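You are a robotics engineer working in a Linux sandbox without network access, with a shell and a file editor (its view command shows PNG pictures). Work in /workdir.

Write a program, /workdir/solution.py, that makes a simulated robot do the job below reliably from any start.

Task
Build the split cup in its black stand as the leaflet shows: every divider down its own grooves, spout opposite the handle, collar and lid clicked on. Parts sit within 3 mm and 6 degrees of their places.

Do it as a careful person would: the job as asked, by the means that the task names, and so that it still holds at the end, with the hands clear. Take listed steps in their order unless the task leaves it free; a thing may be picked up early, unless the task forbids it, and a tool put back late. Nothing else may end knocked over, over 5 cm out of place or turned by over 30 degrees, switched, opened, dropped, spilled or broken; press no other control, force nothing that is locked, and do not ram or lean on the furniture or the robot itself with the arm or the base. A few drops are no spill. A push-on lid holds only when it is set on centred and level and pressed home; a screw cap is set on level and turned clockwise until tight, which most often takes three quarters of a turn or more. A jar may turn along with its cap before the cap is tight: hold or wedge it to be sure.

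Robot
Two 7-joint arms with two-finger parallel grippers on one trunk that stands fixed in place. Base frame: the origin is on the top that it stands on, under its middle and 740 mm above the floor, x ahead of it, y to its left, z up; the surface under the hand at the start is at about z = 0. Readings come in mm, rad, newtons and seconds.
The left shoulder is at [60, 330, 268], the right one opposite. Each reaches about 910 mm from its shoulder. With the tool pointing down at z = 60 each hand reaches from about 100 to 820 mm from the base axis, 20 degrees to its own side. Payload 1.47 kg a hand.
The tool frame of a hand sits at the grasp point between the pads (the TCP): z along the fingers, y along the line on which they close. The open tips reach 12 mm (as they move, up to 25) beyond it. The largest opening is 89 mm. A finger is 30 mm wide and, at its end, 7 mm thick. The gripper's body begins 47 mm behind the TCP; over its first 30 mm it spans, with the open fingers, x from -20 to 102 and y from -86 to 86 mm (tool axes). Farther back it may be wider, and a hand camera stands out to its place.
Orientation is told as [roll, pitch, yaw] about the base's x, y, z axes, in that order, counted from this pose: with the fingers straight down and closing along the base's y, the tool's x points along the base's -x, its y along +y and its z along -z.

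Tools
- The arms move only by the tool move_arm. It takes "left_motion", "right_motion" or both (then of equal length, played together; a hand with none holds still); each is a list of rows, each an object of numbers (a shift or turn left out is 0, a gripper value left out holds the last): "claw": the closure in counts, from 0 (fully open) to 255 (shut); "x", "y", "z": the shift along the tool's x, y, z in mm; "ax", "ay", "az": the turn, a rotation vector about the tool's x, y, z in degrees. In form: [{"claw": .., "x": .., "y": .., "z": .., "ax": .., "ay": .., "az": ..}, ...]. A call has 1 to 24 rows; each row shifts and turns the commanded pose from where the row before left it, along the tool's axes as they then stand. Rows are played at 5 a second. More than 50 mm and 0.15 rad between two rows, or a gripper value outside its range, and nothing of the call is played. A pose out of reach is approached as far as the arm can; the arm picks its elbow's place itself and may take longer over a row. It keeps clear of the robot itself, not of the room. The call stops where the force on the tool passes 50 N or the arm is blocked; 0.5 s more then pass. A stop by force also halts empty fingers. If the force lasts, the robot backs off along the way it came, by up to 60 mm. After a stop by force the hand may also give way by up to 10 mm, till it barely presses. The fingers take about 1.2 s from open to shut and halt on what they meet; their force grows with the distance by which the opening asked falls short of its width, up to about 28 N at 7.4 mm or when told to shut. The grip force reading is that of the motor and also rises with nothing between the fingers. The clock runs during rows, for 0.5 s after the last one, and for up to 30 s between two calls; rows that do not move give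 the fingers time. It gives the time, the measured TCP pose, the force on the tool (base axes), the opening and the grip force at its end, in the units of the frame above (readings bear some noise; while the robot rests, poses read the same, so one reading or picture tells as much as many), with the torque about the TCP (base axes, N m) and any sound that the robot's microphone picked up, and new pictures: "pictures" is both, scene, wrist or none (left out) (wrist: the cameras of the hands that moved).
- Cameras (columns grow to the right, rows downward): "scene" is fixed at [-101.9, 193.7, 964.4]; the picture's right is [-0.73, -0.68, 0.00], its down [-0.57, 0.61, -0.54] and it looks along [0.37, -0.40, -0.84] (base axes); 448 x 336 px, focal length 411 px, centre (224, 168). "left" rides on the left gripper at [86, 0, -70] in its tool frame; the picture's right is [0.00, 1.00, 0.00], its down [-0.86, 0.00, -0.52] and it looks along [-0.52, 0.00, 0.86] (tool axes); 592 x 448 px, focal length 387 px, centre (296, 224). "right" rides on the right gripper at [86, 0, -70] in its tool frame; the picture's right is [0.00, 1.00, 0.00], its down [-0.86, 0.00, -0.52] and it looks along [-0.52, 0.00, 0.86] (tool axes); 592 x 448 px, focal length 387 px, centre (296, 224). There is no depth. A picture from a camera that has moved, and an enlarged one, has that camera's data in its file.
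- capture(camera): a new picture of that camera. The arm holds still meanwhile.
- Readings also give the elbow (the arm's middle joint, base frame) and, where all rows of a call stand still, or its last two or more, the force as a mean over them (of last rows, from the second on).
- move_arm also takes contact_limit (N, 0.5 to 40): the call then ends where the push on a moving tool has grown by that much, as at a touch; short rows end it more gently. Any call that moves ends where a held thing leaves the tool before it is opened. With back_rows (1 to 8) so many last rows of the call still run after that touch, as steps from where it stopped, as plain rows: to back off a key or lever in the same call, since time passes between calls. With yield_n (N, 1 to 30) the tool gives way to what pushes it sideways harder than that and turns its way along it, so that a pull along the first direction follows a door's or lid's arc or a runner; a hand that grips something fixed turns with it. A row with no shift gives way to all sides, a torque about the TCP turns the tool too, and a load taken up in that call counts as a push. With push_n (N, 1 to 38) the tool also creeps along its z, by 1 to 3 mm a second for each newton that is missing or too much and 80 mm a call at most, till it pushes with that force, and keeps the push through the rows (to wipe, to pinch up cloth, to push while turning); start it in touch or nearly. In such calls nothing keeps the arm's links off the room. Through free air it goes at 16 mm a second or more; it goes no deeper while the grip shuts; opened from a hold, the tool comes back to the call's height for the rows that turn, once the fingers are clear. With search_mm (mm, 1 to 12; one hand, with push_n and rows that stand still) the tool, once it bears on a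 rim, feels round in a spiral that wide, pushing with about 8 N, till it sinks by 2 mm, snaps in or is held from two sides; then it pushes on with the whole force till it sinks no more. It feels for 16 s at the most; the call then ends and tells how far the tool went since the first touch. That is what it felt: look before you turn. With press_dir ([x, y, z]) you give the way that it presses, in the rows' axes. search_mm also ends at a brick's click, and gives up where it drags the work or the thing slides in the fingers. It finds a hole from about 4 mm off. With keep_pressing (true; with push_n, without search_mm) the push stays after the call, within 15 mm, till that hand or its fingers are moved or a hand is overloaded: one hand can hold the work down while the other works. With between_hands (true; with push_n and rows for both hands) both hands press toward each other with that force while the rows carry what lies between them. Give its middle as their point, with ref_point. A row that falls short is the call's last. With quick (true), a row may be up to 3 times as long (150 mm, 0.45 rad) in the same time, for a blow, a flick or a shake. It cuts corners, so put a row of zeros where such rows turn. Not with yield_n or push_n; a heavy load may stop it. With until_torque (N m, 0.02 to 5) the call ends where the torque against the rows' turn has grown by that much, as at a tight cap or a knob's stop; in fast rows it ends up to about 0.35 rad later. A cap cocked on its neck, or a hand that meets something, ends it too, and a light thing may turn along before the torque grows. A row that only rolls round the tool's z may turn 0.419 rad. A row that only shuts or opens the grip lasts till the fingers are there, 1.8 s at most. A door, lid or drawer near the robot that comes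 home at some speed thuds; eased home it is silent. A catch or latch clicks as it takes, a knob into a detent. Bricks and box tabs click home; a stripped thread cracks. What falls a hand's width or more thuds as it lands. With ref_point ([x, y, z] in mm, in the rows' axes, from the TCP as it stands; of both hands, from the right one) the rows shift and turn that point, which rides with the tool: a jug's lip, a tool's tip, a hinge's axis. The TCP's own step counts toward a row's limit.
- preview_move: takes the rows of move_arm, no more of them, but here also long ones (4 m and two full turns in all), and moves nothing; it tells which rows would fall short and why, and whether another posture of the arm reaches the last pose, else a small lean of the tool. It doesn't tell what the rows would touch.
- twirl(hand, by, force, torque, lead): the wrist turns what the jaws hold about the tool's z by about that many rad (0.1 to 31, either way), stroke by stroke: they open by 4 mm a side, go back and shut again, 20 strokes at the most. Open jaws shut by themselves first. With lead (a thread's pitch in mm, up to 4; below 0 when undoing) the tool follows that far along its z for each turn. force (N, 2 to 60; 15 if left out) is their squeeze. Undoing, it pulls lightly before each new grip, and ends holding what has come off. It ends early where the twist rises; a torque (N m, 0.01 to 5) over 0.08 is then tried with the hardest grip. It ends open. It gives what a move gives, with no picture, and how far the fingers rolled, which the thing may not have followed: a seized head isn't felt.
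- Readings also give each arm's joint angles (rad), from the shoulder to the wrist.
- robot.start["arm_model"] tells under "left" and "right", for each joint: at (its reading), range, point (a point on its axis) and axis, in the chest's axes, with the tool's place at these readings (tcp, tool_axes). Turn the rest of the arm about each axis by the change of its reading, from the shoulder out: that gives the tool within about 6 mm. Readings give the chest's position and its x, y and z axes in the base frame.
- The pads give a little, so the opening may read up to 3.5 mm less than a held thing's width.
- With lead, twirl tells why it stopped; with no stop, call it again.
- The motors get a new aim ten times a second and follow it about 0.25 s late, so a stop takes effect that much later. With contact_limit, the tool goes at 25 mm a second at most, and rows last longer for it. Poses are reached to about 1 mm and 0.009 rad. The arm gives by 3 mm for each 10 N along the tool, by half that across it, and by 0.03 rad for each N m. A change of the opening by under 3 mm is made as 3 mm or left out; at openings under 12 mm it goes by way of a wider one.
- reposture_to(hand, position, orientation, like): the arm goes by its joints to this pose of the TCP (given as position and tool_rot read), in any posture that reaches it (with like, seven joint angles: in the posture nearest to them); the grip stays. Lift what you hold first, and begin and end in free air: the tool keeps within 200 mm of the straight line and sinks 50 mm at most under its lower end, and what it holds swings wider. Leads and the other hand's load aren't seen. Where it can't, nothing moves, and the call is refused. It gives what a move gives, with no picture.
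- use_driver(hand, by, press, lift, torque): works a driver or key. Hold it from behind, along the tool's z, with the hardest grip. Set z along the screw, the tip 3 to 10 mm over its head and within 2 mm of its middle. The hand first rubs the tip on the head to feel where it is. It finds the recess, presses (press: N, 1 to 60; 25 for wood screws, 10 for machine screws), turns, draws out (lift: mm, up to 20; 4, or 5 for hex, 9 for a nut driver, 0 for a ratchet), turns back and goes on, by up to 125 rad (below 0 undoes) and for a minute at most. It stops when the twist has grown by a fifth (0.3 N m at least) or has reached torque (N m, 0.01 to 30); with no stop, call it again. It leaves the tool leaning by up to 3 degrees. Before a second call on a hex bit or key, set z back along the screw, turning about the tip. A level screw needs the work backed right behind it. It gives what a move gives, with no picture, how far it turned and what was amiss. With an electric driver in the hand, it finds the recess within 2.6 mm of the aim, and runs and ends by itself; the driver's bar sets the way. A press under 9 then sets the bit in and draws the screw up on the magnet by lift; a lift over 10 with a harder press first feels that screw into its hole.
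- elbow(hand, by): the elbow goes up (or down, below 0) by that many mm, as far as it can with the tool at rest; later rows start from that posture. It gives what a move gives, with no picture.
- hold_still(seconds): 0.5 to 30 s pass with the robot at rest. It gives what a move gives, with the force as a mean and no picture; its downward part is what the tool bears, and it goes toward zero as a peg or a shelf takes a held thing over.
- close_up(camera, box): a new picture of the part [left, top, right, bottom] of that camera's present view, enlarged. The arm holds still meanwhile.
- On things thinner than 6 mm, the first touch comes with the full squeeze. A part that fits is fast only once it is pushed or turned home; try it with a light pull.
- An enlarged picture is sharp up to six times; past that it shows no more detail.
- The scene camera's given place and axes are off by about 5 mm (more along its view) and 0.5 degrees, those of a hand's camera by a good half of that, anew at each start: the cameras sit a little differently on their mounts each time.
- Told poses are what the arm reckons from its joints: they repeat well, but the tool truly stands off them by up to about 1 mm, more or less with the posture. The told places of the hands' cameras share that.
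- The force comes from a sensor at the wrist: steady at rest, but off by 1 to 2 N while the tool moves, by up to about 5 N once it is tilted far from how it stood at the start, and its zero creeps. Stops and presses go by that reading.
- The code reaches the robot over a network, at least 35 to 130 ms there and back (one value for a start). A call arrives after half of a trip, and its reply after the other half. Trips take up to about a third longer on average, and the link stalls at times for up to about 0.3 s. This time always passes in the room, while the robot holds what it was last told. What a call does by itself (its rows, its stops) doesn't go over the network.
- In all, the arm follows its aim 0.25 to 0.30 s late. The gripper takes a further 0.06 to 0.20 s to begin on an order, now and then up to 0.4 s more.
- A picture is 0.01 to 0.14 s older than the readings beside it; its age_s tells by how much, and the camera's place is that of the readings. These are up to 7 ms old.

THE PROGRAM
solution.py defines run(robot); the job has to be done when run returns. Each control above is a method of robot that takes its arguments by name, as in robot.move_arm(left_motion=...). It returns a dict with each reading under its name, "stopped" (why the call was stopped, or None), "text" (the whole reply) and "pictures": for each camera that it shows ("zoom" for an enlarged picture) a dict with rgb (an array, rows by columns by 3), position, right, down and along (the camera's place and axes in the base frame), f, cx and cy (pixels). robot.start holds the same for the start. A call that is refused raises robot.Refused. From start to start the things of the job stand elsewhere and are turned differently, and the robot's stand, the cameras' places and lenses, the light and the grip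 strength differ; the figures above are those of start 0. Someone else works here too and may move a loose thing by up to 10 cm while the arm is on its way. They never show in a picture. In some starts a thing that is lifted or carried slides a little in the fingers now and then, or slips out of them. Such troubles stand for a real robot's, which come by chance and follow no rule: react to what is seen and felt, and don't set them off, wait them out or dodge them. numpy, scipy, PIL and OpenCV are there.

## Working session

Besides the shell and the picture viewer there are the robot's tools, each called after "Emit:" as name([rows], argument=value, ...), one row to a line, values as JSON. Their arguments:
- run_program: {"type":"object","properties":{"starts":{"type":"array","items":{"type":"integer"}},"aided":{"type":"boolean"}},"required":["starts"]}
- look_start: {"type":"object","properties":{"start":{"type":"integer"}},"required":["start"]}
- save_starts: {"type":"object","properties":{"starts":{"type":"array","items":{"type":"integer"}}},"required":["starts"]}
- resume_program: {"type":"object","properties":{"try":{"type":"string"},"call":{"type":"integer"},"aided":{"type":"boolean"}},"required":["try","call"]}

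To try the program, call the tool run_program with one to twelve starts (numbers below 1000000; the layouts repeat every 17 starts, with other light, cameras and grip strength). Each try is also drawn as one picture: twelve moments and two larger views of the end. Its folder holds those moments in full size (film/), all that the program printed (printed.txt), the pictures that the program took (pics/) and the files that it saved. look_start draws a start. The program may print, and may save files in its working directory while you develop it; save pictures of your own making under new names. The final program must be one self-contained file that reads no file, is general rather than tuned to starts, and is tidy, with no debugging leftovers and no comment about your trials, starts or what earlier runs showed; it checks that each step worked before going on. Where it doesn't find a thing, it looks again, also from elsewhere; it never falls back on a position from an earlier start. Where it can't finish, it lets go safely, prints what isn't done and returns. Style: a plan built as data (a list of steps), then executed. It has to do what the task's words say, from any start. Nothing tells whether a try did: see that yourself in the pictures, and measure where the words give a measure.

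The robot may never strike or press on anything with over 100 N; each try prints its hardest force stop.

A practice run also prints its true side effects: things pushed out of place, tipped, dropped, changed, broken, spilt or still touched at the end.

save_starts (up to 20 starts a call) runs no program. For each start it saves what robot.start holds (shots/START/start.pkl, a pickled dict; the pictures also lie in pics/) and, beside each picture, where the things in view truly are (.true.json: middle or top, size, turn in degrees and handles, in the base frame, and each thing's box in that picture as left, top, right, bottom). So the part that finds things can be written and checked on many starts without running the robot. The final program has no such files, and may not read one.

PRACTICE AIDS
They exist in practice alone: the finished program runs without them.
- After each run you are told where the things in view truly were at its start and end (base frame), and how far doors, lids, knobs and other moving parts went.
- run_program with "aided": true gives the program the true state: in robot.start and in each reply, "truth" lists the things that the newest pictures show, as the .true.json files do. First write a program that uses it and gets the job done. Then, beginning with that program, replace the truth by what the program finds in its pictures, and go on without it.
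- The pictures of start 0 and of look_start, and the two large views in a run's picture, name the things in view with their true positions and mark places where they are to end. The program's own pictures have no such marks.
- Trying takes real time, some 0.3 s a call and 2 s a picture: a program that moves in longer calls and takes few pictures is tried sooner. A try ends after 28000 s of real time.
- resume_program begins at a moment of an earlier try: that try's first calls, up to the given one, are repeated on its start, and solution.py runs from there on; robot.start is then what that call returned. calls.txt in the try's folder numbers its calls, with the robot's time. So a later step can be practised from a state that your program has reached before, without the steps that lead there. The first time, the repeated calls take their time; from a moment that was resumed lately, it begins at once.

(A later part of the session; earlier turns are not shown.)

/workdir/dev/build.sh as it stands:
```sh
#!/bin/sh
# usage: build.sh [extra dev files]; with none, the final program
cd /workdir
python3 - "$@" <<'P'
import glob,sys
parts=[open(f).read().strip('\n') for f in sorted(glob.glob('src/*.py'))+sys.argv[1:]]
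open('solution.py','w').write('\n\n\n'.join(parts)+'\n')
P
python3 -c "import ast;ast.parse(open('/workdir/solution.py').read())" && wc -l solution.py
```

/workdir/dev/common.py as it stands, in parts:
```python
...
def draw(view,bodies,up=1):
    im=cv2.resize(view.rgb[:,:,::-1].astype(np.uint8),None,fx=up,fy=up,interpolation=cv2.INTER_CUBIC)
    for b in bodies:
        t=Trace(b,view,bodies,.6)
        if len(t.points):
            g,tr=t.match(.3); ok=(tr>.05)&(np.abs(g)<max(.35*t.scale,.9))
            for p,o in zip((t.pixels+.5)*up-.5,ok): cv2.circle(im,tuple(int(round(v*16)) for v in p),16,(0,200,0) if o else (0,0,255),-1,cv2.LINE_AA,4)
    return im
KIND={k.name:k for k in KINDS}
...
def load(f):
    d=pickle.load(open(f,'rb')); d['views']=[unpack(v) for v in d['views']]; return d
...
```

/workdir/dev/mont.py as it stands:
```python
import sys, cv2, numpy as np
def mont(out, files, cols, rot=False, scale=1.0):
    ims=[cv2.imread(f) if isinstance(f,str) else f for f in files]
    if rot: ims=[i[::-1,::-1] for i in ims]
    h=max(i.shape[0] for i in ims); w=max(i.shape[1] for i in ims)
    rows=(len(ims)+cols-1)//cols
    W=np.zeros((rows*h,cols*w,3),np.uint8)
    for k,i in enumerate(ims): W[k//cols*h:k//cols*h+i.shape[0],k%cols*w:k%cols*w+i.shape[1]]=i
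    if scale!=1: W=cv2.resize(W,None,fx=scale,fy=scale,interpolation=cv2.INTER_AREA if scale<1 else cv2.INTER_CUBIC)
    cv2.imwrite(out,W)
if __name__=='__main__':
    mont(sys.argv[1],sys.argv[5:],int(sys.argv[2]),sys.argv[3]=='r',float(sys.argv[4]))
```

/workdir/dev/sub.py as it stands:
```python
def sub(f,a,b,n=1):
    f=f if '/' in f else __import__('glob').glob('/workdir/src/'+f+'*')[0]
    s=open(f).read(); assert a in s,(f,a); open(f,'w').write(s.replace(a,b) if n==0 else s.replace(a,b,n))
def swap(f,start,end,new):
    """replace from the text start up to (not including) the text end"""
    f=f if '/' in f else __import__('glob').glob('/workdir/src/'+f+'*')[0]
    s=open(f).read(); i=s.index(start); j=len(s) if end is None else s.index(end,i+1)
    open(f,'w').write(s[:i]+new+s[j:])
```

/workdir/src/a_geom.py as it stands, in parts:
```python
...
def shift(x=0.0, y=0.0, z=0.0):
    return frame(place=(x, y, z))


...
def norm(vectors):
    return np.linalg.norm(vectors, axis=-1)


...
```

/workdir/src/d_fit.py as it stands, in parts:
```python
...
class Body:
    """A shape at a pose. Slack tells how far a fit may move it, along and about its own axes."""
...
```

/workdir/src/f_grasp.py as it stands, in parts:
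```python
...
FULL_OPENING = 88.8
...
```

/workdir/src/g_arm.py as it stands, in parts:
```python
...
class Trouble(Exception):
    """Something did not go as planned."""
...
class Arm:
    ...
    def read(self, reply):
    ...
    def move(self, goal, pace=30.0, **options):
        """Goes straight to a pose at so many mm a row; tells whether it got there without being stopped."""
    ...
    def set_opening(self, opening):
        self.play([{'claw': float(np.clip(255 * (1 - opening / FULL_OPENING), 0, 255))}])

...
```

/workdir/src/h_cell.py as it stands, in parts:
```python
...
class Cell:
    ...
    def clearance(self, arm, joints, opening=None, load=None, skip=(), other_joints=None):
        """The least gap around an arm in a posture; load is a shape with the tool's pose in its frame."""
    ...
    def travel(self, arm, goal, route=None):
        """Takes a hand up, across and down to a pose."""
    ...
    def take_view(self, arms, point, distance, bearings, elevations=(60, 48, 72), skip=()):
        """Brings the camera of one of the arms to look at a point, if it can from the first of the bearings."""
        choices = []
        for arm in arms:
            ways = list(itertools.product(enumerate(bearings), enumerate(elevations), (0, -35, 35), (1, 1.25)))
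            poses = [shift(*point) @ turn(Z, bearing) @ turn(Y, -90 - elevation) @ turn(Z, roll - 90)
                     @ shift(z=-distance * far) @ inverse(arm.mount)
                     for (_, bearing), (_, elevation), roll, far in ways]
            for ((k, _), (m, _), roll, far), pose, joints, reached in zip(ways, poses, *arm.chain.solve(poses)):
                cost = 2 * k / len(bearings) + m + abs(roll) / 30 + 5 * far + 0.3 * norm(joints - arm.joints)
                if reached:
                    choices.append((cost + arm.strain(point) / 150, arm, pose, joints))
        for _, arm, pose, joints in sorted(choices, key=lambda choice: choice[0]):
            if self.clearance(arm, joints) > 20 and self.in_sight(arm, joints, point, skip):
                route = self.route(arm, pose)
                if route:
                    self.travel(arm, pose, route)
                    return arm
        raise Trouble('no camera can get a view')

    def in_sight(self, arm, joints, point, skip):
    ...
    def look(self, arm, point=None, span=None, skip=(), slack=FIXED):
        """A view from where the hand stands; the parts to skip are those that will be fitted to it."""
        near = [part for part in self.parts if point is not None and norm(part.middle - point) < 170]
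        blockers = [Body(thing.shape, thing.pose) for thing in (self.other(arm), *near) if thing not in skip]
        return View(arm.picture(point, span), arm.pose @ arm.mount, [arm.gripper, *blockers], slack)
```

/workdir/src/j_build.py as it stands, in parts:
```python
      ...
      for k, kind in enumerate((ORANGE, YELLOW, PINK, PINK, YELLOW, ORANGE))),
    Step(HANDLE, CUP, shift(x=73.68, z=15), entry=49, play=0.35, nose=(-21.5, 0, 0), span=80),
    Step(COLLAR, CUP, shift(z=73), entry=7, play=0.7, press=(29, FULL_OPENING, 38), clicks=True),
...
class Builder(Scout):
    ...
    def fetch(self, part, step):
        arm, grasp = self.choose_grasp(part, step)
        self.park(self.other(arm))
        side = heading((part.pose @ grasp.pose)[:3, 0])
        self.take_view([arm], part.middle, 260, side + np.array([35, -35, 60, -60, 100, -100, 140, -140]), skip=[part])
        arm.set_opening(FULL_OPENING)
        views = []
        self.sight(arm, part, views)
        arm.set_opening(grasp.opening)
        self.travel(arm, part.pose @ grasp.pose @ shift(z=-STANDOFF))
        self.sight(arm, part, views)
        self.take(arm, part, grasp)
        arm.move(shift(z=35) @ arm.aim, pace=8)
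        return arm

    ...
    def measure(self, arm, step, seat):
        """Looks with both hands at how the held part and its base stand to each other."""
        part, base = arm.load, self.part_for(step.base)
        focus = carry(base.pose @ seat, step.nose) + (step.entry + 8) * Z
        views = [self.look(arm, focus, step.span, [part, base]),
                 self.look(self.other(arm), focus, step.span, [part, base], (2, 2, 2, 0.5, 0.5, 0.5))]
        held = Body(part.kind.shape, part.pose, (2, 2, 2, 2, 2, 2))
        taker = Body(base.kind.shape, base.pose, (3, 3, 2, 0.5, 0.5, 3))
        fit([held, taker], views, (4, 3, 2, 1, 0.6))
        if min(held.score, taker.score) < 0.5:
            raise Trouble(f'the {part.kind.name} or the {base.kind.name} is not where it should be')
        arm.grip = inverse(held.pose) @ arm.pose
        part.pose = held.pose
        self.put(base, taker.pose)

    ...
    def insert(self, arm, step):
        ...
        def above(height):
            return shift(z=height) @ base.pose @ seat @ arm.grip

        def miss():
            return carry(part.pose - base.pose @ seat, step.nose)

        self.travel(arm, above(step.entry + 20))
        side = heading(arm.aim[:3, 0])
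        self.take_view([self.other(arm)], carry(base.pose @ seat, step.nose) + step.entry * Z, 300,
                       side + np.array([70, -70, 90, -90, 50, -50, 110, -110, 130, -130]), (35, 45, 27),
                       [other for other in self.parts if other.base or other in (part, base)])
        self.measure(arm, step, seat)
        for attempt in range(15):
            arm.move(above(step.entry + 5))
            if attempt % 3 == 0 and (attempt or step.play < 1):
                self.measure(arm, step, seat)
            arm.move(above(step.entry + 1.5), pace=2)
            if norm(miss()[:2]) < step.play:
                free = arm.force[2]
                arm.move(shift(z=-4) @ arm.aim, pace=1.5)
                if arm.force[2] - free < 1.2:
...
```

Emit:
resume_program(try="011_start15", call=135, aided=true)

```text
start 15: the program ran to its end; ended at 440 s after 162 calls; force stops 0; side effects: sc handle is still touched; picture: runs/012_start15/film.png
truly, at the start (base frame, mm): cup stand middle [357.0, -208.0, 11.0], turned -25.0 degrees; split cup middle [376.0, -456.0, 49.0], turned -50.0 degrees; cup divider middle [431.0, 161.0, 47.0], turned -90.0 degrees; cup divider middle [252.0, 32.0, 47.0], turned -90.0 degrees; cup divider middle [251.0, 160.0, 47.0], turned -90.0 degrees; cup divider middle [432.0, 33.0, 47.0], turned -90.0 degrees; cup divider middle [342.0, 32.0, 47.0], turned -90.0 degrees; cup divider middle [341.0, 160.0, 47.0], turned -90.0 degrees; cup handle middle [324.0, -335.0, 25.0], turned 34.0 degrees; spout comb middle [221.0, -446.0, 26.0], turned 5.0 degrees; spout collar middle [231.0, -549.0, 24.0], turned 101.0 degrees; cup lid middle [430.0, -622.0, 25.0], turned 61.0 degrees; parts board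 middle [340.0, 96.0, 14.0], turned -90.0 degrees; split cup leaflet middle [618.0, -216.0, 133.0], turned -92.0 degrees; parts board middle [338.0, -527.0, 11.0], turned -85.0 degrees
truly, at the end (base frame, mm): cup stand middle [357.0, -208.0, 11.0], turned -25.0 degrees; split cup middle [362.0, -211.0, 52.0], turned 1.0 degrees; cup divider middle [358.0, -215.0, 54.0], turned 1.0 degrees; cup divider middle [358.0, -203.0, 54.0], turned 1.0 degrees; cup divider middle [358.0, -228.0, 54.0], turned 1.0 degrees; cup divider middle [358.0, -190.0, 54.0], turned 1.0 degrees; cup divider middle [359.0, -178.0, 54.0], turned 1.0 degrees; cup divider middle [359.0, -240.0, 54.0], turned 1.0 degrees; cup handle middle [432.0, -208.0, 104.0], turned 1.0 degrees; spout comb middle [221.0, -446.0, 26.0], turned 5.0 degrees; spout collar middle [231.0, -549.0, 24.0], turned 101.0 degrees; cup lid middle [430.0, -622.0, 25.0], turned 61.0 degrees; split cup leaflet middle [618.0, -216.0, 133.0], turned -92.0 degrees; parts board middle [340.0, 96.0, 14.0], turned -90.0 degrees; parts board middle [338.0, -527.0, 11.0], turned -85.0 degrees
   self.insert(arm, step)
    ~~~~~~~~~~~^^^^^^^^^^^
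  File "solution.py", line 1273, in insert
    raise Trouble(f'the {part.kind.name} does not go in')
<run_path>.Trouble: the handle does not go in
```

```bash
cd /workdir && sed -n '/STEP 7/,$p' runs/012_start15/log.txt | grep -v 'jump\|opening' | cut -c1-250 | sed -n '2,4p;10,40p'; cat > dev/show.py <<'E'
"""usage: show.py RUN dump-numbers... -> /tmp/a.png"""
exec(open('/workdir/dev/common.py').read())
run=glob.glob(R+sys.argv[1]+'*')[0] if not os.path.isdir(R+sys.argv[1]) else R+sys.argv[1]; ims=[]
raw='raw' in sys.argv
for n in [a for a in sys.argv[2:] if a.isdigit()]:
    d=load(glob.glob(f'{run}/d{int(n):03d}_*')[0])
    bodies=[Body(KIND[k].shape,p) for k,p in zip(d['kinds'],d['poses'])] if 'kinds' in d else [Body(KIND[d['kind']].shape,d['pose'])] if 'kind' in d else []
    ims+=[draw(v,[] if raw else bodies) for v in d['views']]
mont('/tmp/a.png',ims,2 if len(ims) in(1,2,4) else 3 if len(ims) in (3,5,6,9) else 4,True,scale=1 if len(ims)<=2 else .8 if len(ims)<=6 else .6)
E
n=$(ls runs/012_start15 | grep pair_handle | tail -1 | cut -c2-4); python3 dev/show.py 012 $n
```

```text
[236 376s 290r] GRASP handle right builds True cost 0 [ 329.7 -332.8   53. ] yaw 33.9 z[ 0. -0. -1.]
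[242 387s 297r] sight handle [-0.21  0.6   0.38  0.06 -0.2   0.14] [0.94] d017_sight_handle.pkl
[245 393s 300r]   right move [ 328.8 -332.5  103.4] err [0.04 0.54 0.01] [-0.03  0.02  0.  ] f [0.3 0.  0.5] w 35.6 {'contact_limit': 8}
[253 404s 310r]   right move [ 437.6 -208.2  150.5] err [ 0.37 -0.31 -0.46] [ 0.06 -0.09 -0.14] f [ 0.3 -0.1  0.1] w 14.5 {'contact_limit': 8}
[257 409s 316r] pair d019_pair_handle.pkl part [0.35 0.08 0.68 0.37 0.09 0.25] [0.68 0.91] base [ 0.85  0.96 -0.88  0.06 -0.01  0.07] [0.93 0.92] rel [73.72 -1.24 85.1   0.37  0.18  0.32]
[258 410s 318r]   right move [ 438.  -207.   133.9] err [ 0.19 -0.15  0.19] [-0.15 -0.24  0.08] f [ 0.2 -0.1  0. ] w 13.9 
[260 410s 319r] pair d020_pair_handle.pkl part [-0.21 -0.28 -0.1  -0.57  0.47 -0.12] [0.61 0.93] base [-0.25 -0.56  0.77  0.07  0.09  0.95] [0.75 0.89] rel [73.77 -1.14 68.47 -0.78  0.62 -1.16]
[261 412s 320r]   right move [ 437.6 -206.5  131.2] err [ 0.48 -0.77  0.3 ] [ 0.13 -0.09  0.24] f [0.3 0.  0. ] w 13.9 {'pace': 2}
[262 413s 321r]   right move [ 437.6 -206.5  134.7] err [ 0.78 -0.47  0.3 ] [ 0.13 -0.09  0.24] f [ 0.1 -0.2 -0.1] w 13.9 
[263 414s 322r]   right move [ 437.6 -206.5  131.2] err [ 0.48 -0.97  0.2 ] [ 0.13 -0.21  0.24] f [ 0.3 -0.1  0.2] w 13.9 {'pace': 2}
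[264 415s 323r]   right move [ 437.6 -206.5  134.7] err [ 0.48 -0.67  0.6 ] [ 0.13 -0.09  0.24] f [0.1 0.1 0.1] w 13.9 
[265 416s 324r]   right move [ 437.6 -206.5  131.2] err [ 0.78 -0.17  0.1 ] [ 0.13 -0.21  0.24] f [ 0.3 -0.1  0. ] w 13.9 {'pace': 2}
[266 417s 325r]   right move [ 437.6 -206.5  134.7] err [ 0.58 -0.27  0.4 ] [ 0.13 -0.09  0.24] f [0.2 0.  0.1] w 13.9 
[268 417s 326r] pair d021_pair_handle.pkl part [0.14 0.09 0.08 0.09 0.05 0.06] [0.58 0.95] base [ 0.27  0.25 -0.3  -0.07 -0.08 -0.99] [0.93 0.9 ] rel [74.23  0.96 69.7   0.29  0.22  0.81]
[269 418s 327r]   right move [ 437.6 -207.6  130.9] err [ 0.46 -0.13 -0.32] [ 0.   -0.05  0.05] f [0.1 0.  0.1] w 13.9 {'pace': 2}
[270 419s 328r]   right move [ 437.6 -207.6  134.4] err [ 0.16 -0.23 -0.02] [0.06 0.07 0.16] f [0.2 0.  0.1] w 13.9 
[271 420s 329r]   right move [ 437.6 -207.6  130.9] err [ 0.56 -0.23  0.18] [ 0.06 -0.05  0.16] f [0.2 0.1 0. ] w 13.9 {'pace': 2}
[272 421s 330r]   right move [ 437.6 -207.6  134.4] err [ 0.56 -0.03  0.28] [0.06 0.07 0.16] f [0.2 0.1 0.1] w 13.9 
[273 422s 331r]   right move [ 437.6 -207.6  130.9] err [ 0.76 -0.13  0.28] [ 0.06 -0.05  0.16] f [0.1 0.  0. ] w 13.9 {'pace': 2}
[274 423s 332r]   right move [ 437.6 -207.6  134.4] err [ 0.56 -0.13  0.58] [0.06 0.07 0.16] f [ 0.2  0.1 -0.1] w 13.9 
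[276 423s 333r] pair d022_pair_handle.pkl part [ 0.02 -0.07  0.04 -0.06 -0.2   0.09] [0.64 0.91] base [-0.1  -0.08  0.08 -0.01 -0.04 -0.01] [0.83 0.89] rel [74.65 -0.05 69.48  0.   -0.23 -0.06]
[277 424s 334r]   right move [ 437.7 -207.7  131. ] err [0.34 0.06 0.41] [-0.05  0.11  0.06] f [0.2 0.1 0.1] w 13.9 {'pace': 2}
[278 425s 335r]   right move [ 437.7 -207.7  134.5] err [ 0.54 -0.24  0.41] [0.01 0.23 0.06] f [0.4 0.  0.1] w 13.9 
[279 426s 336r]   right move [ 437.7 -207.7  131. ] err [ 0.54 -0.14  0.31] [-0.05  0.11  0.06] f [ 0.2  0.1 -0.1] w 13.9 {'pace': 2}
[280 427s 337r]   right move [ 437.7 -207.7  134.5] err [ 0.34 -0.14  0.31] [0.01 0.23 0.06] f [ 0.2  0.  -0.1] w 13.9 
[281 428s 338r]   right move [ 437.7 -207.7  131. ] err [ 0.54 -0.04  0.31] [0.01 0.11 0.06] f [0.2 0.1 0.1] w 13.9 {'pace': 2}
[282 429s 339r]   right move [ 437.7 -207.7  134.5] err [ 0.44 -0.14  0.31] [0.01 0.23 0.06] f [ 0.2 -0.1  0. ] w 13.9 
[284 429s 340r] pair d023_pair_handle.pkl part [ 0.06  0.03 -0.01  0.1   0.02 -0.09] [0.61 0.95] base [ 0.08  0.06 -0.3   0.    0.03 -0.02] [0.85 0.93] rel [74.49 -0.14 69.61  0.1  -0.24 -0.13]
[285 430s 341r]   right move [ 437.7 -207.6  130.7] err [ 0.5  -0.33  0.74] [0.1  0.12 0.13] f [0.2 0.  0.1] w 13.9 {'pace': 2}
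[286 431s 342r]   right move [ 437.7 -207.6  134.2] err [ 0.4  -0.33  0.44] [0.1  0.24 0.13] f [0.2 0.  0. ] w 13.9 
[287 432s 343r]   right move [ 437.7 -207.6  130.7] err [ 0.7  -0.33  0.94] [0.1  0.12 0.13] f [0.2 0.2 0.1] w 13.9 {'pace': 2}
[288 433s 344r]   right move [ 437.7 -207.6  134.2] err [ 0.5  -0.33  0.94] [0.1  0.24 0.13] f [0.1 0.  0.1] w 13.9 
[289 434s 345r]   right move [ 437.7 -207.6  130.7] err [ 0.5  -0.23  0.94] [0.04 0.12 0.13] f [0.2 0.  0.1] w 13.9 {'pace': 2}
[290 435s 346r]   right move [ 437.7 -207.6  134.2] err [ 0.6  -0.43  0.84] [0.1  0.24 0.13] f [0.2 0.  0.1] w 13.9 
```

View /tmp/a.png

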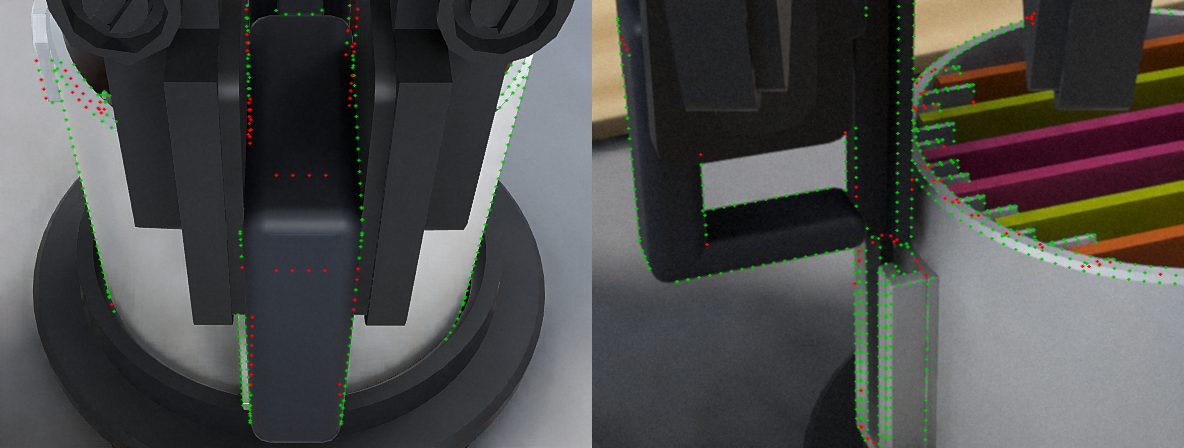

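```bash
cd /workdir && python3 - <<'E'
exec(open('dev/sub.py').read())
swap('j_','        for attempt in range(15):','        else:\n            raise Trouble(f\'the {part.kind.name} does not go in','''        trim = np.zeros(3)
        for attempt in range(8):
            for _ in range(5):
                hover = shift(*trim) @ above(step.entry + 1.5)
                arm.move(shift(*base.pose[:3, :3] @ (3, 3, 4)) @ hover)
                arm.move(hover)
                if norm(miss()[:2]) < 0.7 * step.play:
                    break
                trim -= miss() * [0.7, 0.7, 0]
            if attempt or step.play < 1:
                self.measure(arm, step, seat)
            if norm(miss()[:2]) < step.play:
                free = arm.force[2]
                arm.move(shift(z=-4.5) @ arm.aim, pace=1.5)
                if arm.force[2] - free < 1.2:
                    break
''')
sub('j_','play=0.35','play=0.45',0)
sub('j_','views = [self.look(arm, focus, step.span, [part, base]),','views = [self.look(arm, focus, max(step.span, 130), [part, base]),')
sub('j_','''        arm.set_opening(FULL_OPENING)
        views''','''        views''')
sub('h_','''            if self.clearance(arm, joints) > 20 and''','''            if self.clearance(arm, joints, FULL_OPENING) > 20 and''')
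sub('h_','''                    self.travel(arm, pose, route)
''','''                    self.travel(arm, pose, route)
                    if arm.opening < 80:
                        arm.set_opening(FULL_OPENING)
''')
E
python3 dev/resume.py 012_start15 7; sed -n '234,238p' runs/012_start15/calls.txt; head -2 runs/012_start15/calls.txt
```

```text
1431 solution.py
012_start15 call 236
234 376.1 s move_arm
235 376.2 s close_up
236 376.3 s close_up
237 379.4 s reposture_to
238 381.2 s reposture_to
1 3.0 s reposture_to
2 5.7 s reposture_to
```

Emit:
resume_program(try="012_start15", call=236, aided=true)

```text
start 15: the program ran to its end; ended at 522 s after 121 calls; force stops 0; side effects: none; picture: runs/013_start15/film.png
truly, at the start (base frame, mm): cup stand middle [357.0, -208.0, 11.0], turned -25.0 degrees; split cup middle [376.0, -456.0, 49.0], turned -50.0 degrees; cup divider middle [431.0, 161.0, 47.0], turned -90.0 degrees; cup divider middle [252.0, 32.0, 47.0], turned -90.0 degrees; cup divider middle [251.0, 160.0, 47.0], turned -90.0 degrees; cup divider middle [432.0, 33.0, 47.0], turned -90.0 degrees; cup divider middle [342.0, 32.0, 47.0], turned -90.0 degrees; cup divider middle [341.0, 160.0, 47.0], turned -90.0 degrees; cup handle middle [324.0, -335.0, 25.0], turned 34.0 degrees; spout comb middle [221.0, -446.0, 26.0], turned 5.0 degrees; spout collar middle [231.0, -549.0, 24.0], turned 101.0 degrees; cup lid middle [430.0, -622.0, 25.0], turned 61.0 degrees; parts board middle [340.0, 96.0, 14.0], turned -90.0 degrees; split cup leaflet middle [618.0, -216.0, 133.0], turned -92.0 degrees; parts board middle [338.0, -527.0, 11.0], turned -85.0 degrees
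truly, at the end (base frame, mm): cup stand middle [357.0, -208.0, 11.0], turned -25.0 degrees; split cup middle [362.0, -210.0, 52.0], turned 1.0 degrees; cup divider middle [359.0, -214.0, 54.0], turned 1.0 degrees; cup divider middle [359.0, -202.0, 54.0], turned 1.0 degrees; cup divider middle [359.0, -227.0, 54.0], turned 1.0 degrees; cup divider middle [358.0, -190.0, 54.0], turned 1.0 degrees; cup divider middle [359.0, -177.0, 54.0], turned 1.0 degrees; cup divider middle [360.0, -240.0, 54.0], turned 1.0 degrees; cup handle middle [432.0, -207.0, 55.0], turned 1.0 degrees; spout comb middle [221.0, -446.0, 26.0], turned 5.0 degrees; spout collar middle [340.0, -208.0, 100.0], turned 0.0 degrees; cup lid middle [430.0, -622.0, 25.0], turned 61.0 degrees; split cup leaflet middle [618.0, -216.0, 133.0], turned -92.0 degrees; parts board middle [340.0, 96.0, 14.0], turned -90.0 degrees; parts board middle [338.0, -527.0, 11.0], turned -85.0 degrees
.park_pose)
    ~~~~~~~~~~~^^^^^^^^^^^^^^^^^^^^
  File "solution.py", line 996, in travel
    raise Trouble(f'the {arm.side} arm finds no free way')
<run_path>.Trouble: the left arm finds no free way
```

```bash
cd /workdir && sed -n '/pair_handle/,$p' runs/013_start15/log.txt | grep -v '~\|^  ' | cut -c1-250 | sed 's/   */ /g'; python3 dev/show.py 013 $(ls runs/013_start15 | grep pair_collar | tail -2 | cut -c2-4)
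```

```text
[259 414s 150r] pair d003_pair_handle.pkl part [ 0.16 -0.11 0.36 -0.32 0.27 0.12] [0.73 0.96] base [ 0.91 0.81 -0.68 0.07 -0.13 0.82] [0.79 0.93] rel [73.6 -1.58 84.61 -0.21 0.47 -0.84]
[260 415s 151r] right move [ 440.8 -203.4 135.6] err [ 0.14 0.23 -0.45] [-0.04 0.04 -0.13] f [-0.1 0.1 0.3] w 13.9 
[261 416s 152r] right move [ 437.9 -206.5 131.5] err [-0.09 -0.27 0.06] [-0.04 0.04 -0.02] f [ 0. -0.1 0.1] w 13.9 
[262 417s 153r] right move [ 440.8 -203.2 135.6] err [ 0.31 -0.2 -0.35] [-0.04 0.04 -0.13] f [-0.1 0. -0.1] w 13.9 
[263 418s 154r] right move [ 437.9 -206.3 131.5] err [-0.02 0.3 -0.24] [-0.04 0.04 -0.02] f [0.1 0.1 0.2] w 13.9 
[264 418s 155r] right move [ 440.7 -203.5 135.6] err [ 0.15 -0.06 -0.15] [-0.04 0.04 -0.13] f [ 0.1 -0.1 -0.1] w 13.9 
[265 419s 156r] right move [ 437.9 -206.6 131.5] err [ 0.82 0.24 -0.34] [-0.04 0.04 -0.13] f [0.3 0. 0. ] w 13.9 
[266 420s 156r] right move [ 440.1 -203.6 135.6] err [0.25 0.26 0.05] [-0.04 0.04 -0.02] f [0. 0.1 0. ] w 13.9 
[267 421s 157r] right move [ 437.3 -206.7 131.5] err [ 0.83 -0.14 0.06] [-0.04 0.04 -0.13] f [0.1 0. 0. ] w 13.9 
[268 422s 158r] right move [ 440. -203.3 135.6] err [ 0.43 -0. -0.15] [-0.04 0.04 -0.13] f [0.2 0. 0.1] w 13.9 
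[269 423s 159r] right move [ 437.1 -206.4 131.5] err [1.01 0.2 0.26] [-0.04 0.04 -0.13] f [0.2 0.1 0.1] w 13.9 
[271 423s 160r] pair d004_pair_handle.pkl part [ 0.04 -0.04 0.1 -0.02 0.13 -0.21] [0.76 0.95] base [ 0.06 -0.45 0.07 -0.03 0.02 -0.77] [0.82 0.91] rel [74.18 1.64 65.82 -0.03 0.07 0.69]
[272 424s 161r] right move [ 439.8 -204.9 135.5] err [ 0.31 0.53 -0.4 ] [-0.03 -0.07 -0.17] f [ 0.2 0. -0.1] w 13.9 
[273 425s 162r] right move [ 436.9 -208. 131.5] err [ 0.63 -0. 0.61] [-0.03 -0.07 -0.11] f [0.5 0. 0. ] w 13.9 
[274 426s 163r] right move [ 440.1 -204.8 135.5] err [-0.07 0.05 -0.2 ] [-0.03 -0.07 -0.17] f [0.3 0.1 0. ] w 13.9 
[275 427s 164r] right move [ 437.2 -207.9 131.5] err [ 0.44 0.21 -0.39] [-0.03 -0.07 -0.11] f [ 0.3 -0.1 0.1] w 13.9 
[276 428s 164r] right move [ 440.3 -205. 135.5] err [ 0.01 0.07 -0.3 ] [-0.03 -0.07 -0.17] f [0.2 0. 0. ] w 13.9 
[277 428s 165r] right move [ 437.4 -208. 131.5] err [ 0.23 0.04 -0.99] [-0.03 -0.18 -0.23] f [0.2 0.2 0.2] w 13.9 
[278 429s 166r] right move [ 440.6 -204.8 135.5] err [ 0.52 0.15 -1. ] [-0.03 -0.07 -0.23] f [0.2 0.2 0. ] w 13.9 
[279 430s 167r] right move [ 437.7 -207.9 131.5] err [ 0.93 -0.29 -0.39] [-0.03 -0.07 -0.11] f [0.2 0. 0.1] w 13.9 
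[280 431s 167r] right move [ 440.1 -204.6 135.5] err [ 0.2 0.52 -0.1 ] [-0.03 -0.07 -0.23] f [ 0.3 -0.1 0. ] w 13.9 
[281 432s 168r] right move [ 437.2 -207.7 131.5] err [ 0.52 0.29 -0.19] [-0.03 -0.07 -0.11] f [0.3 0. 0.1] w 13.9 
[283 432s 169r] pair d005_pair_handle.pkl part [ 0.15 -0.12 0.16 -0.21 0.07 0.15] [0.73 0.94] base [-0.32 0.29 0.22 0.01 0.05 -0.04] [0.86 0.89] rel [74.16 0.16 65.33 -0.25 0.09 0.3 ]
[284 434s 171r] right move [ 437.2 -207.7 127. ] err [1.82 0.49 2.31] [-0.03 -0.24 -0.23] f [-0.4 -0.7 6.1] w 13.9 {'pace': 1.5}
[285 434s 172r] right move [ 439.8 -204.8 135.5] err [ 0.92 0.35 -0.59] [-0.25 0.03 0.1 ] f [0.1 0.2 0. ] w 13.9 
[286 435s 173r] right move [ 436.9 -207.9 131.5] err [ 0.24 0.71 -0.68] [-0.26 0.03 0.21] f [0.3 0.2 0. ] w 13.9 
[287 436s 173r] right move [ 440. -205.2 135.5] err [ 0.45 0.6 -0.59] [-0.25 0.03 0.1 ] f [0.2 0. 0. ] w 13.9 
[288 437s 174r] right move [ 437. -208.3 131.5] err [ 0.87 0.16 -0.88] [-0.26 0.03 0.21] f [0.2 0.2 0. ] w 13.9 
[289 438s 175r] right move [ 439.6 -204.9 135.5] err [ 1.13 0.23 -0.49] [-0.25 0.03 0.1 ] f [0.1 0.2 0.2] w 13.9 
[290 439s 175r] right move [ 436.6 -208. 131.5] err [ 1.25 0.49 -0.18] [-0.26 0.03 0.21] f [0.2 0.1 0.1] w 13.9 
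[291 440s 176r] right move [ 439.2 -205.1 135.5] err [ 1.02 0.27 -0.09] [-0.25 0.03 0.1 ] f [0.1 0.1 0.2] w 13.9 
[292 440s 177r] right move [ 436.3 -208.1 131.5] err [ 0.54 0.33 -0.18] [-0.26 0.03 0.21] f [0.2 0.1 0.3] w 13.9 
[293 441s 178r] right move [ 439.6 -205. 135.5] err [ 1.24 0.51 -0.99] [-0.25 0.03 0.1 ] f [0.1 0.1 0.2] w 13.9 
[294 442s 178r] right move [ 436.6 -208.1 131.5] err [ 0.36 0.37 -0.48] [-0.26 0.03 0.21] f [ 0.1 0.2 -0.1] w 13.9 
[296 442s 180r] pair d006_pair_handle.pkl part [ 0.07 0.1 0.04 0.21 -0.16 0.01] [0.75 0.94] base [-0.15 -0.21 -0.19 -0.03 -0.06 -0.1 ] [0.8 0.91] rel [73.85 0.32 65.16 -0.01 -0.13 -0.11]
[297 444s 181r] right move [ 436.6 -208.1 127. ] err [2.46 1.17 2.62] [-0.14 -0.08 0.21] f [-0.5 -0.4 6. ] w 13.9 {'pace': 1.5}
[298 445s 182r] right move [ 439.7 -205.2 135.3] err [ 1.03 0.63 -0.24] [ 0.04 0.13 -0.01] f [0.2 0.1 0. ] w 13.9 
[299 446s 183r] right move [ 436.7 -208.3 131.3] err [ 1.15 0.49 -0.12] [0.04 0.13 0.11] f [0.2 0.1 0.2] w 13.9 
[300 446s 184r] right move [ 439.1 -205.5 135.3] err [1.08 0.48 0.16] [ 0.04 0.13 -0.01] f [0.2 0.1 0.1] w 13.9 
[301 447s 185r] right move [ 436.2 -208.5 131.3] err [ 0.6 0.54 -0.32] [0.04 0.13 0.11] f [0.3 0.2 0.2] w 13.9 
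[302 448s 185r] right move [ 439.3 -205.6 135.3] err [ 1.06 0.69 -0.54] [ 0.04 0.13 -0.01] f [ 0. -0.1 0.4] w 13.9 
[303 449s 186r] right move [ 436.4 -208.6 131.3] err [ 0.88 0.25 -0.22] [0.04 0.13 0.11] f [0.3 0.3 0.3] w 13.9 
[305 449s 187r] pair d007_pair_handle.pkl part [-0.12 -0.04 -0.13 -0.03 -0.07 0.08] [0.75 0.95] base [ 0.45 0.03 0.09 0.02 -0.02 0.07] [0.8 0.91] rel [73.59 -0.48 65.02 -0. -0.18 -0.1 ]
[306 450s 188r] right move [ 439.9 -205.5 135.6] err [ 1.45 0.96 -0.28] [-0. 0.18 -0.01] f [0.3 0.1 0.1] w 13.9 
[307 451s 189r] right move [ 437. -208.5 131.6] err [ 0.57 0.62 -0.57] [-0. 0.19 0.1 ] f [0.5 0.1 0.3] w 13.9 
[309 451s 190r] pair d008_pair_handle.pkl part [ 0.06 -0.04 0.06 -0.14 0.16 -0.08] [0.78 0.95] base [-0.09 0.09 -0.1 0.02 0.07 0.06] [0.81 0.92] rel [73.97 -0.17 65.17 -0.16 -0.1 -0.24]
[310 453s 192r] right move [ 437. -208.5 127.1] err [2.47 1.12 2.43] [0.05 0.07 0.1 ] f [-0.5 -0.5 5.8] w 13.9 {'pace': 1.5}
[311 454s 193r] right move [ 439.7 -205.4 135.3] err [ 1.66 0.99 -0.64] [-0.16 0.1 0.12] f [0.3 0.3 0.2] w 13.9 
[312 455s 194r] right move [ 436.8 -208.5 131.3] err [ 0.78 0.65 -0.12] [-0.16 0.1 0.24] f [0.1 0.1 0.1] w 13.9 
[314 455s 195r] pair d009_pair_handle.pkl part [-0.01 0.02 0.03 0.14 -0.03 -0.01] [0.74 0.94] base [ 0.12 0.24 0.07 -0.01 -0. -0.12] [0.83 0.94] rel [73.84 -0.15 65.32 -0.01 -0.13 -0.13]
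[315 457s 197r] right move [ 436.8 -208.5 126.8] err [ 1.28 0.75 -0.72] [-0.16 -0.02 0.12] f [-0.5 0.1 0. ] w 13.9 {'pace': 1.5}
[316 462s 205r] move_arm stopped: stopped in row 24 (right hand): the force on the tool changed by as much as {}
[316 462s 205r] right move [ 436.8 -208.5 80.6] err [ 1.18 1.15 -0. ] [-0.16 -0.02 0.12] f [-1.2 -0.1 1.1] w 13.9 {'pace': 2, 'contact_limit': 5}
[317 464s 207r] right opening 27.9 -> 28.4 f [0.2 0.1 0.4]
[318 465s 207r] right move [ 436.3 -208.8 118.7] err [2.07 0.97 0.4 ] [-0.22 -0.01 0.24] f [0.2 0.1 0.3] w 28.4 
[320 465s 208r] pair d010_pair_handle.pkl part [-1.03 0.67 1.64 0.13 1.45 -0.41] [0.88 0.89] base [-0.36 0.31 -0.76 0.05 0.05 0. ] [0.81 0.93] rel [72.99 0.37 17.46 0.07 1.4 -0.42]
[320 465s 208r] =========== STEP 8 collar
[320 465s 208r] GRASP collar right builds True cost 0 [ 255.8 -492.5 45.6] yaw -34.3 z[ 0. -0. -1.]
[322 471s 211r] left jump [200. 715.3 330. ] yaw 70.0 z[-0. -0. -1.] err [ 1.3 -0.1 -0.2] dq 0.05 w 88.4
[323 472s 212r] right move [ 436.3 -208.8 139.3] err [2.27 1.07 0.55] [-0.21 -0.02 0.12] f [0.4 0.1 0.5] w 28.4 
[324 474s 213r] right jump [ 274.1 -546.4 173.4] yaw 0.4 z[ 0.02 0. -1. ] err [-0.5 -0.14 0.04] dq 0.03 w 28.4
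[325 476s 214r] right opening 88.8 -> 88.4 f [0.2 0.2 0.5]
[326 476s 214r] sight collar [ 0.23 0.12 0.15 -0.02 -0.08 -0.1 ] [0.89] d011_sight_collar.pkl
[327 478s 215r] right opening 29.3 -> 29.0 f [0.3 0. 0.6]
[328 479s 216r] right jump [ 255.6 -492.3 139.1] yaw -34.4 z[ 0. -0. -1.] err [-0.06 0.46 -0.38] dq 0.01 w 28.7
[329 482s 217r] right move [ 255.6 -492.3 95.8] err [-0.36 0.46 -0.47] [ 0.08 -0.07 -0.19] f [0.3 0.1 0.3] w 28.7 {'contact_limit': 8}
[330 482s 218r] sight collar [ 0.04 0.07 -0.01 -0.02 0.01 0.14] [0.89 0.93] d012_sight_collar.pkl
[331 483s 218r] right move [ 255.4 -492.2 77.8] err [ 0.17 0.28 -0.06] [ 0.07 -0.09 -0.05] f [0.3 0.2 0.4] w 28.7 {'contact_limit': 5}
[332 485s 219r] right move [ 255.6 -492.2 45.8] err [ 0.03 -0.05 -0.06] [ 0.07 -0.09 -0.05] f [0.2 0.2 0.3] w 28.7 {'contact_limit': 5}
[333 487s 220r] right opening 0 -> 7.6 f [0.4 0.1 0.4]
[334 488s 222r] right move [ 255.6 -492.2 80.8] err [ 0.23 0.45 -0.26] [ 0.07 -0.09 -0.05] f [ 0.2 0.1 -0.2] w 7.6 {'pace': 8}
[335 490s 223r] right move [ 255.6 -492.2 152.4] err [-0.17 0.75 0.06] [ 0.07 -0.09 0.07] f [ 0.2 0.1 -0.5] w 7.6 
[336 494s 226r] right jump [ 393.2 -242.6 152.4] yaw -133.9 z[ 0. 0. -1.] err [-0.32 0.15 0.1 ] dq 0.03 w 7.6
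[337 494s 227r] right move [ 393.2 -242.6 148.1] err [-0.02 0.15 0.44] [ 0.15 -0.25 0.07] f [ 0.3 -0.1 0. ] w 7.6 {'contact_limit': 8}
[340 502s 233r] left jump [ 229.5 -152.2 233.1] yaw 156.2 z[ 0.37 -0.16 -0.91] err [1.55 0.8 0.14] dq 0.2 w 88.4
[342 502s 235r] pair d013_pair_collar.pkl part [-0.05 -0.09 -0.07 -0.03 -0.01 -0.15] [0.92 0.9 ] base [-0.37 -0.13 1.29 -0.17 0.29 -0.1 ] [0.9 0.83] rel [ 0.14 -0.01 98.95 0.22 -0.58 -0.12]
[343 503s 236r] right move [ 396.4 -239.3 134.8] err [ 0.07 0.28 -0.02] [-0.03 0.18 0.11] f [ 0.3 0.1 -0.1] w 7.6 
[344 504s 237r] right move [ 393.5 -242.3 130.8] err [ 0.13 -0.36 -0.03] [-0.03 0.18 0.11] f [ 0.4 0. -0.1] w 7.6 
[346 504s 238r] pair d014_pair_collar.pkl part [ 0.02 -0.05 0.06 -0.02 -0.06 0.09] [0.92 0.91] base [-0.32 -0.42 -0.35 -0.06 0.13 -0.04] [0.87 0.78] rel [ 0.25 -0.11 81.91 -0.07 -0.04 0.02]
[347 506s 239r] right move [ 393.5 -242.3 126.3] err [ 0.13 -0.16 -0.13] [-0.03 0.18 0.11] f [ 0.3 0.1 -0.2] w 7.6 {'pace': 1.5}
[348 507s 242r] move_arm stopped: stopped in row 3 (right hand): the force on the tool changed by as much as {}
[348 507s 242r] right move [ 393.5 -242.3 121. ] err [ 0.53 0.14 -0. ] [-0.03 0.18 0.11] f [0. 0. 0.9] w 7.6 {'pace': 2, 'contact_limit': 5}
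[349 508s 243r] right opening 21.6 -> 21.4 f [0.3 0. 0.2]
[350 509s 244r] right move [ 393.5 -242.3 158.1] err [ 0.32 -0.19 -0.4 ] [-0.03 0.07 0.11] f [0.5 0. 0. ] w 21.4 
[351 513s 245r] right jump [ 358.5 -208.9 150.4] yaw 0.9 z[-0. -0. -1.] err [ 0.04 -0.12 0. ] dq 0.01 w 21.4
[352 515s 246r] right opening 88.8 -> 88.8 f [0.3 0. 0.1]
[353 518s 249r] move_arm stopped: stopped in row 14 (right hand): the force on the tool changed by as much as {}
[353 518s 249r] right move [ 358.5 -208.9 123.4] err [ 0.54 0.28 -0. ] [-0.08 0.08 0.15] f [ 0.2 -0.2 1.3] w 88.8 {'pace': 2, 'contact_limit': 4}
[354 521s 253r] move_arm stopped: None {'heard': 'snap'}
[354 521s 253r] push {'push_n': 38} [ 359.6 -207.8 126.2] [-17.5 -3.3 39.9] False
[355 522s 254r] right move [ 359.6 -207.8 161.2] err [ -1.5 -1.1 -17. ] [-0.11 -0. 0.11] f [0.4 0.1 0.2] w 88.8 
[357 522s 256r] pair d015_pair_collar.pkl part [ 0.36 0.53 0.2 0.09 -0.45 -0.44] [0.96 0.9 ] base [ 0.6 0.72 0.12 0.14 -0.1 0.05] [0.79 0.66] rel [-0.11 -0.01 73.08 -0.04 -0.34 -0.49]
[357 522s 256r] =========== STEP 9 comb
[357 522s 256r] GRASP comb right builds True cost 20 [ 222.8 -453.5 59.6] yaw -84.6 z[-0.03 0.34 -0.94]
[357 522s 256r] Traceback (most recent call last):
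<run_path>.Trouble: the left arm finds no free way
```

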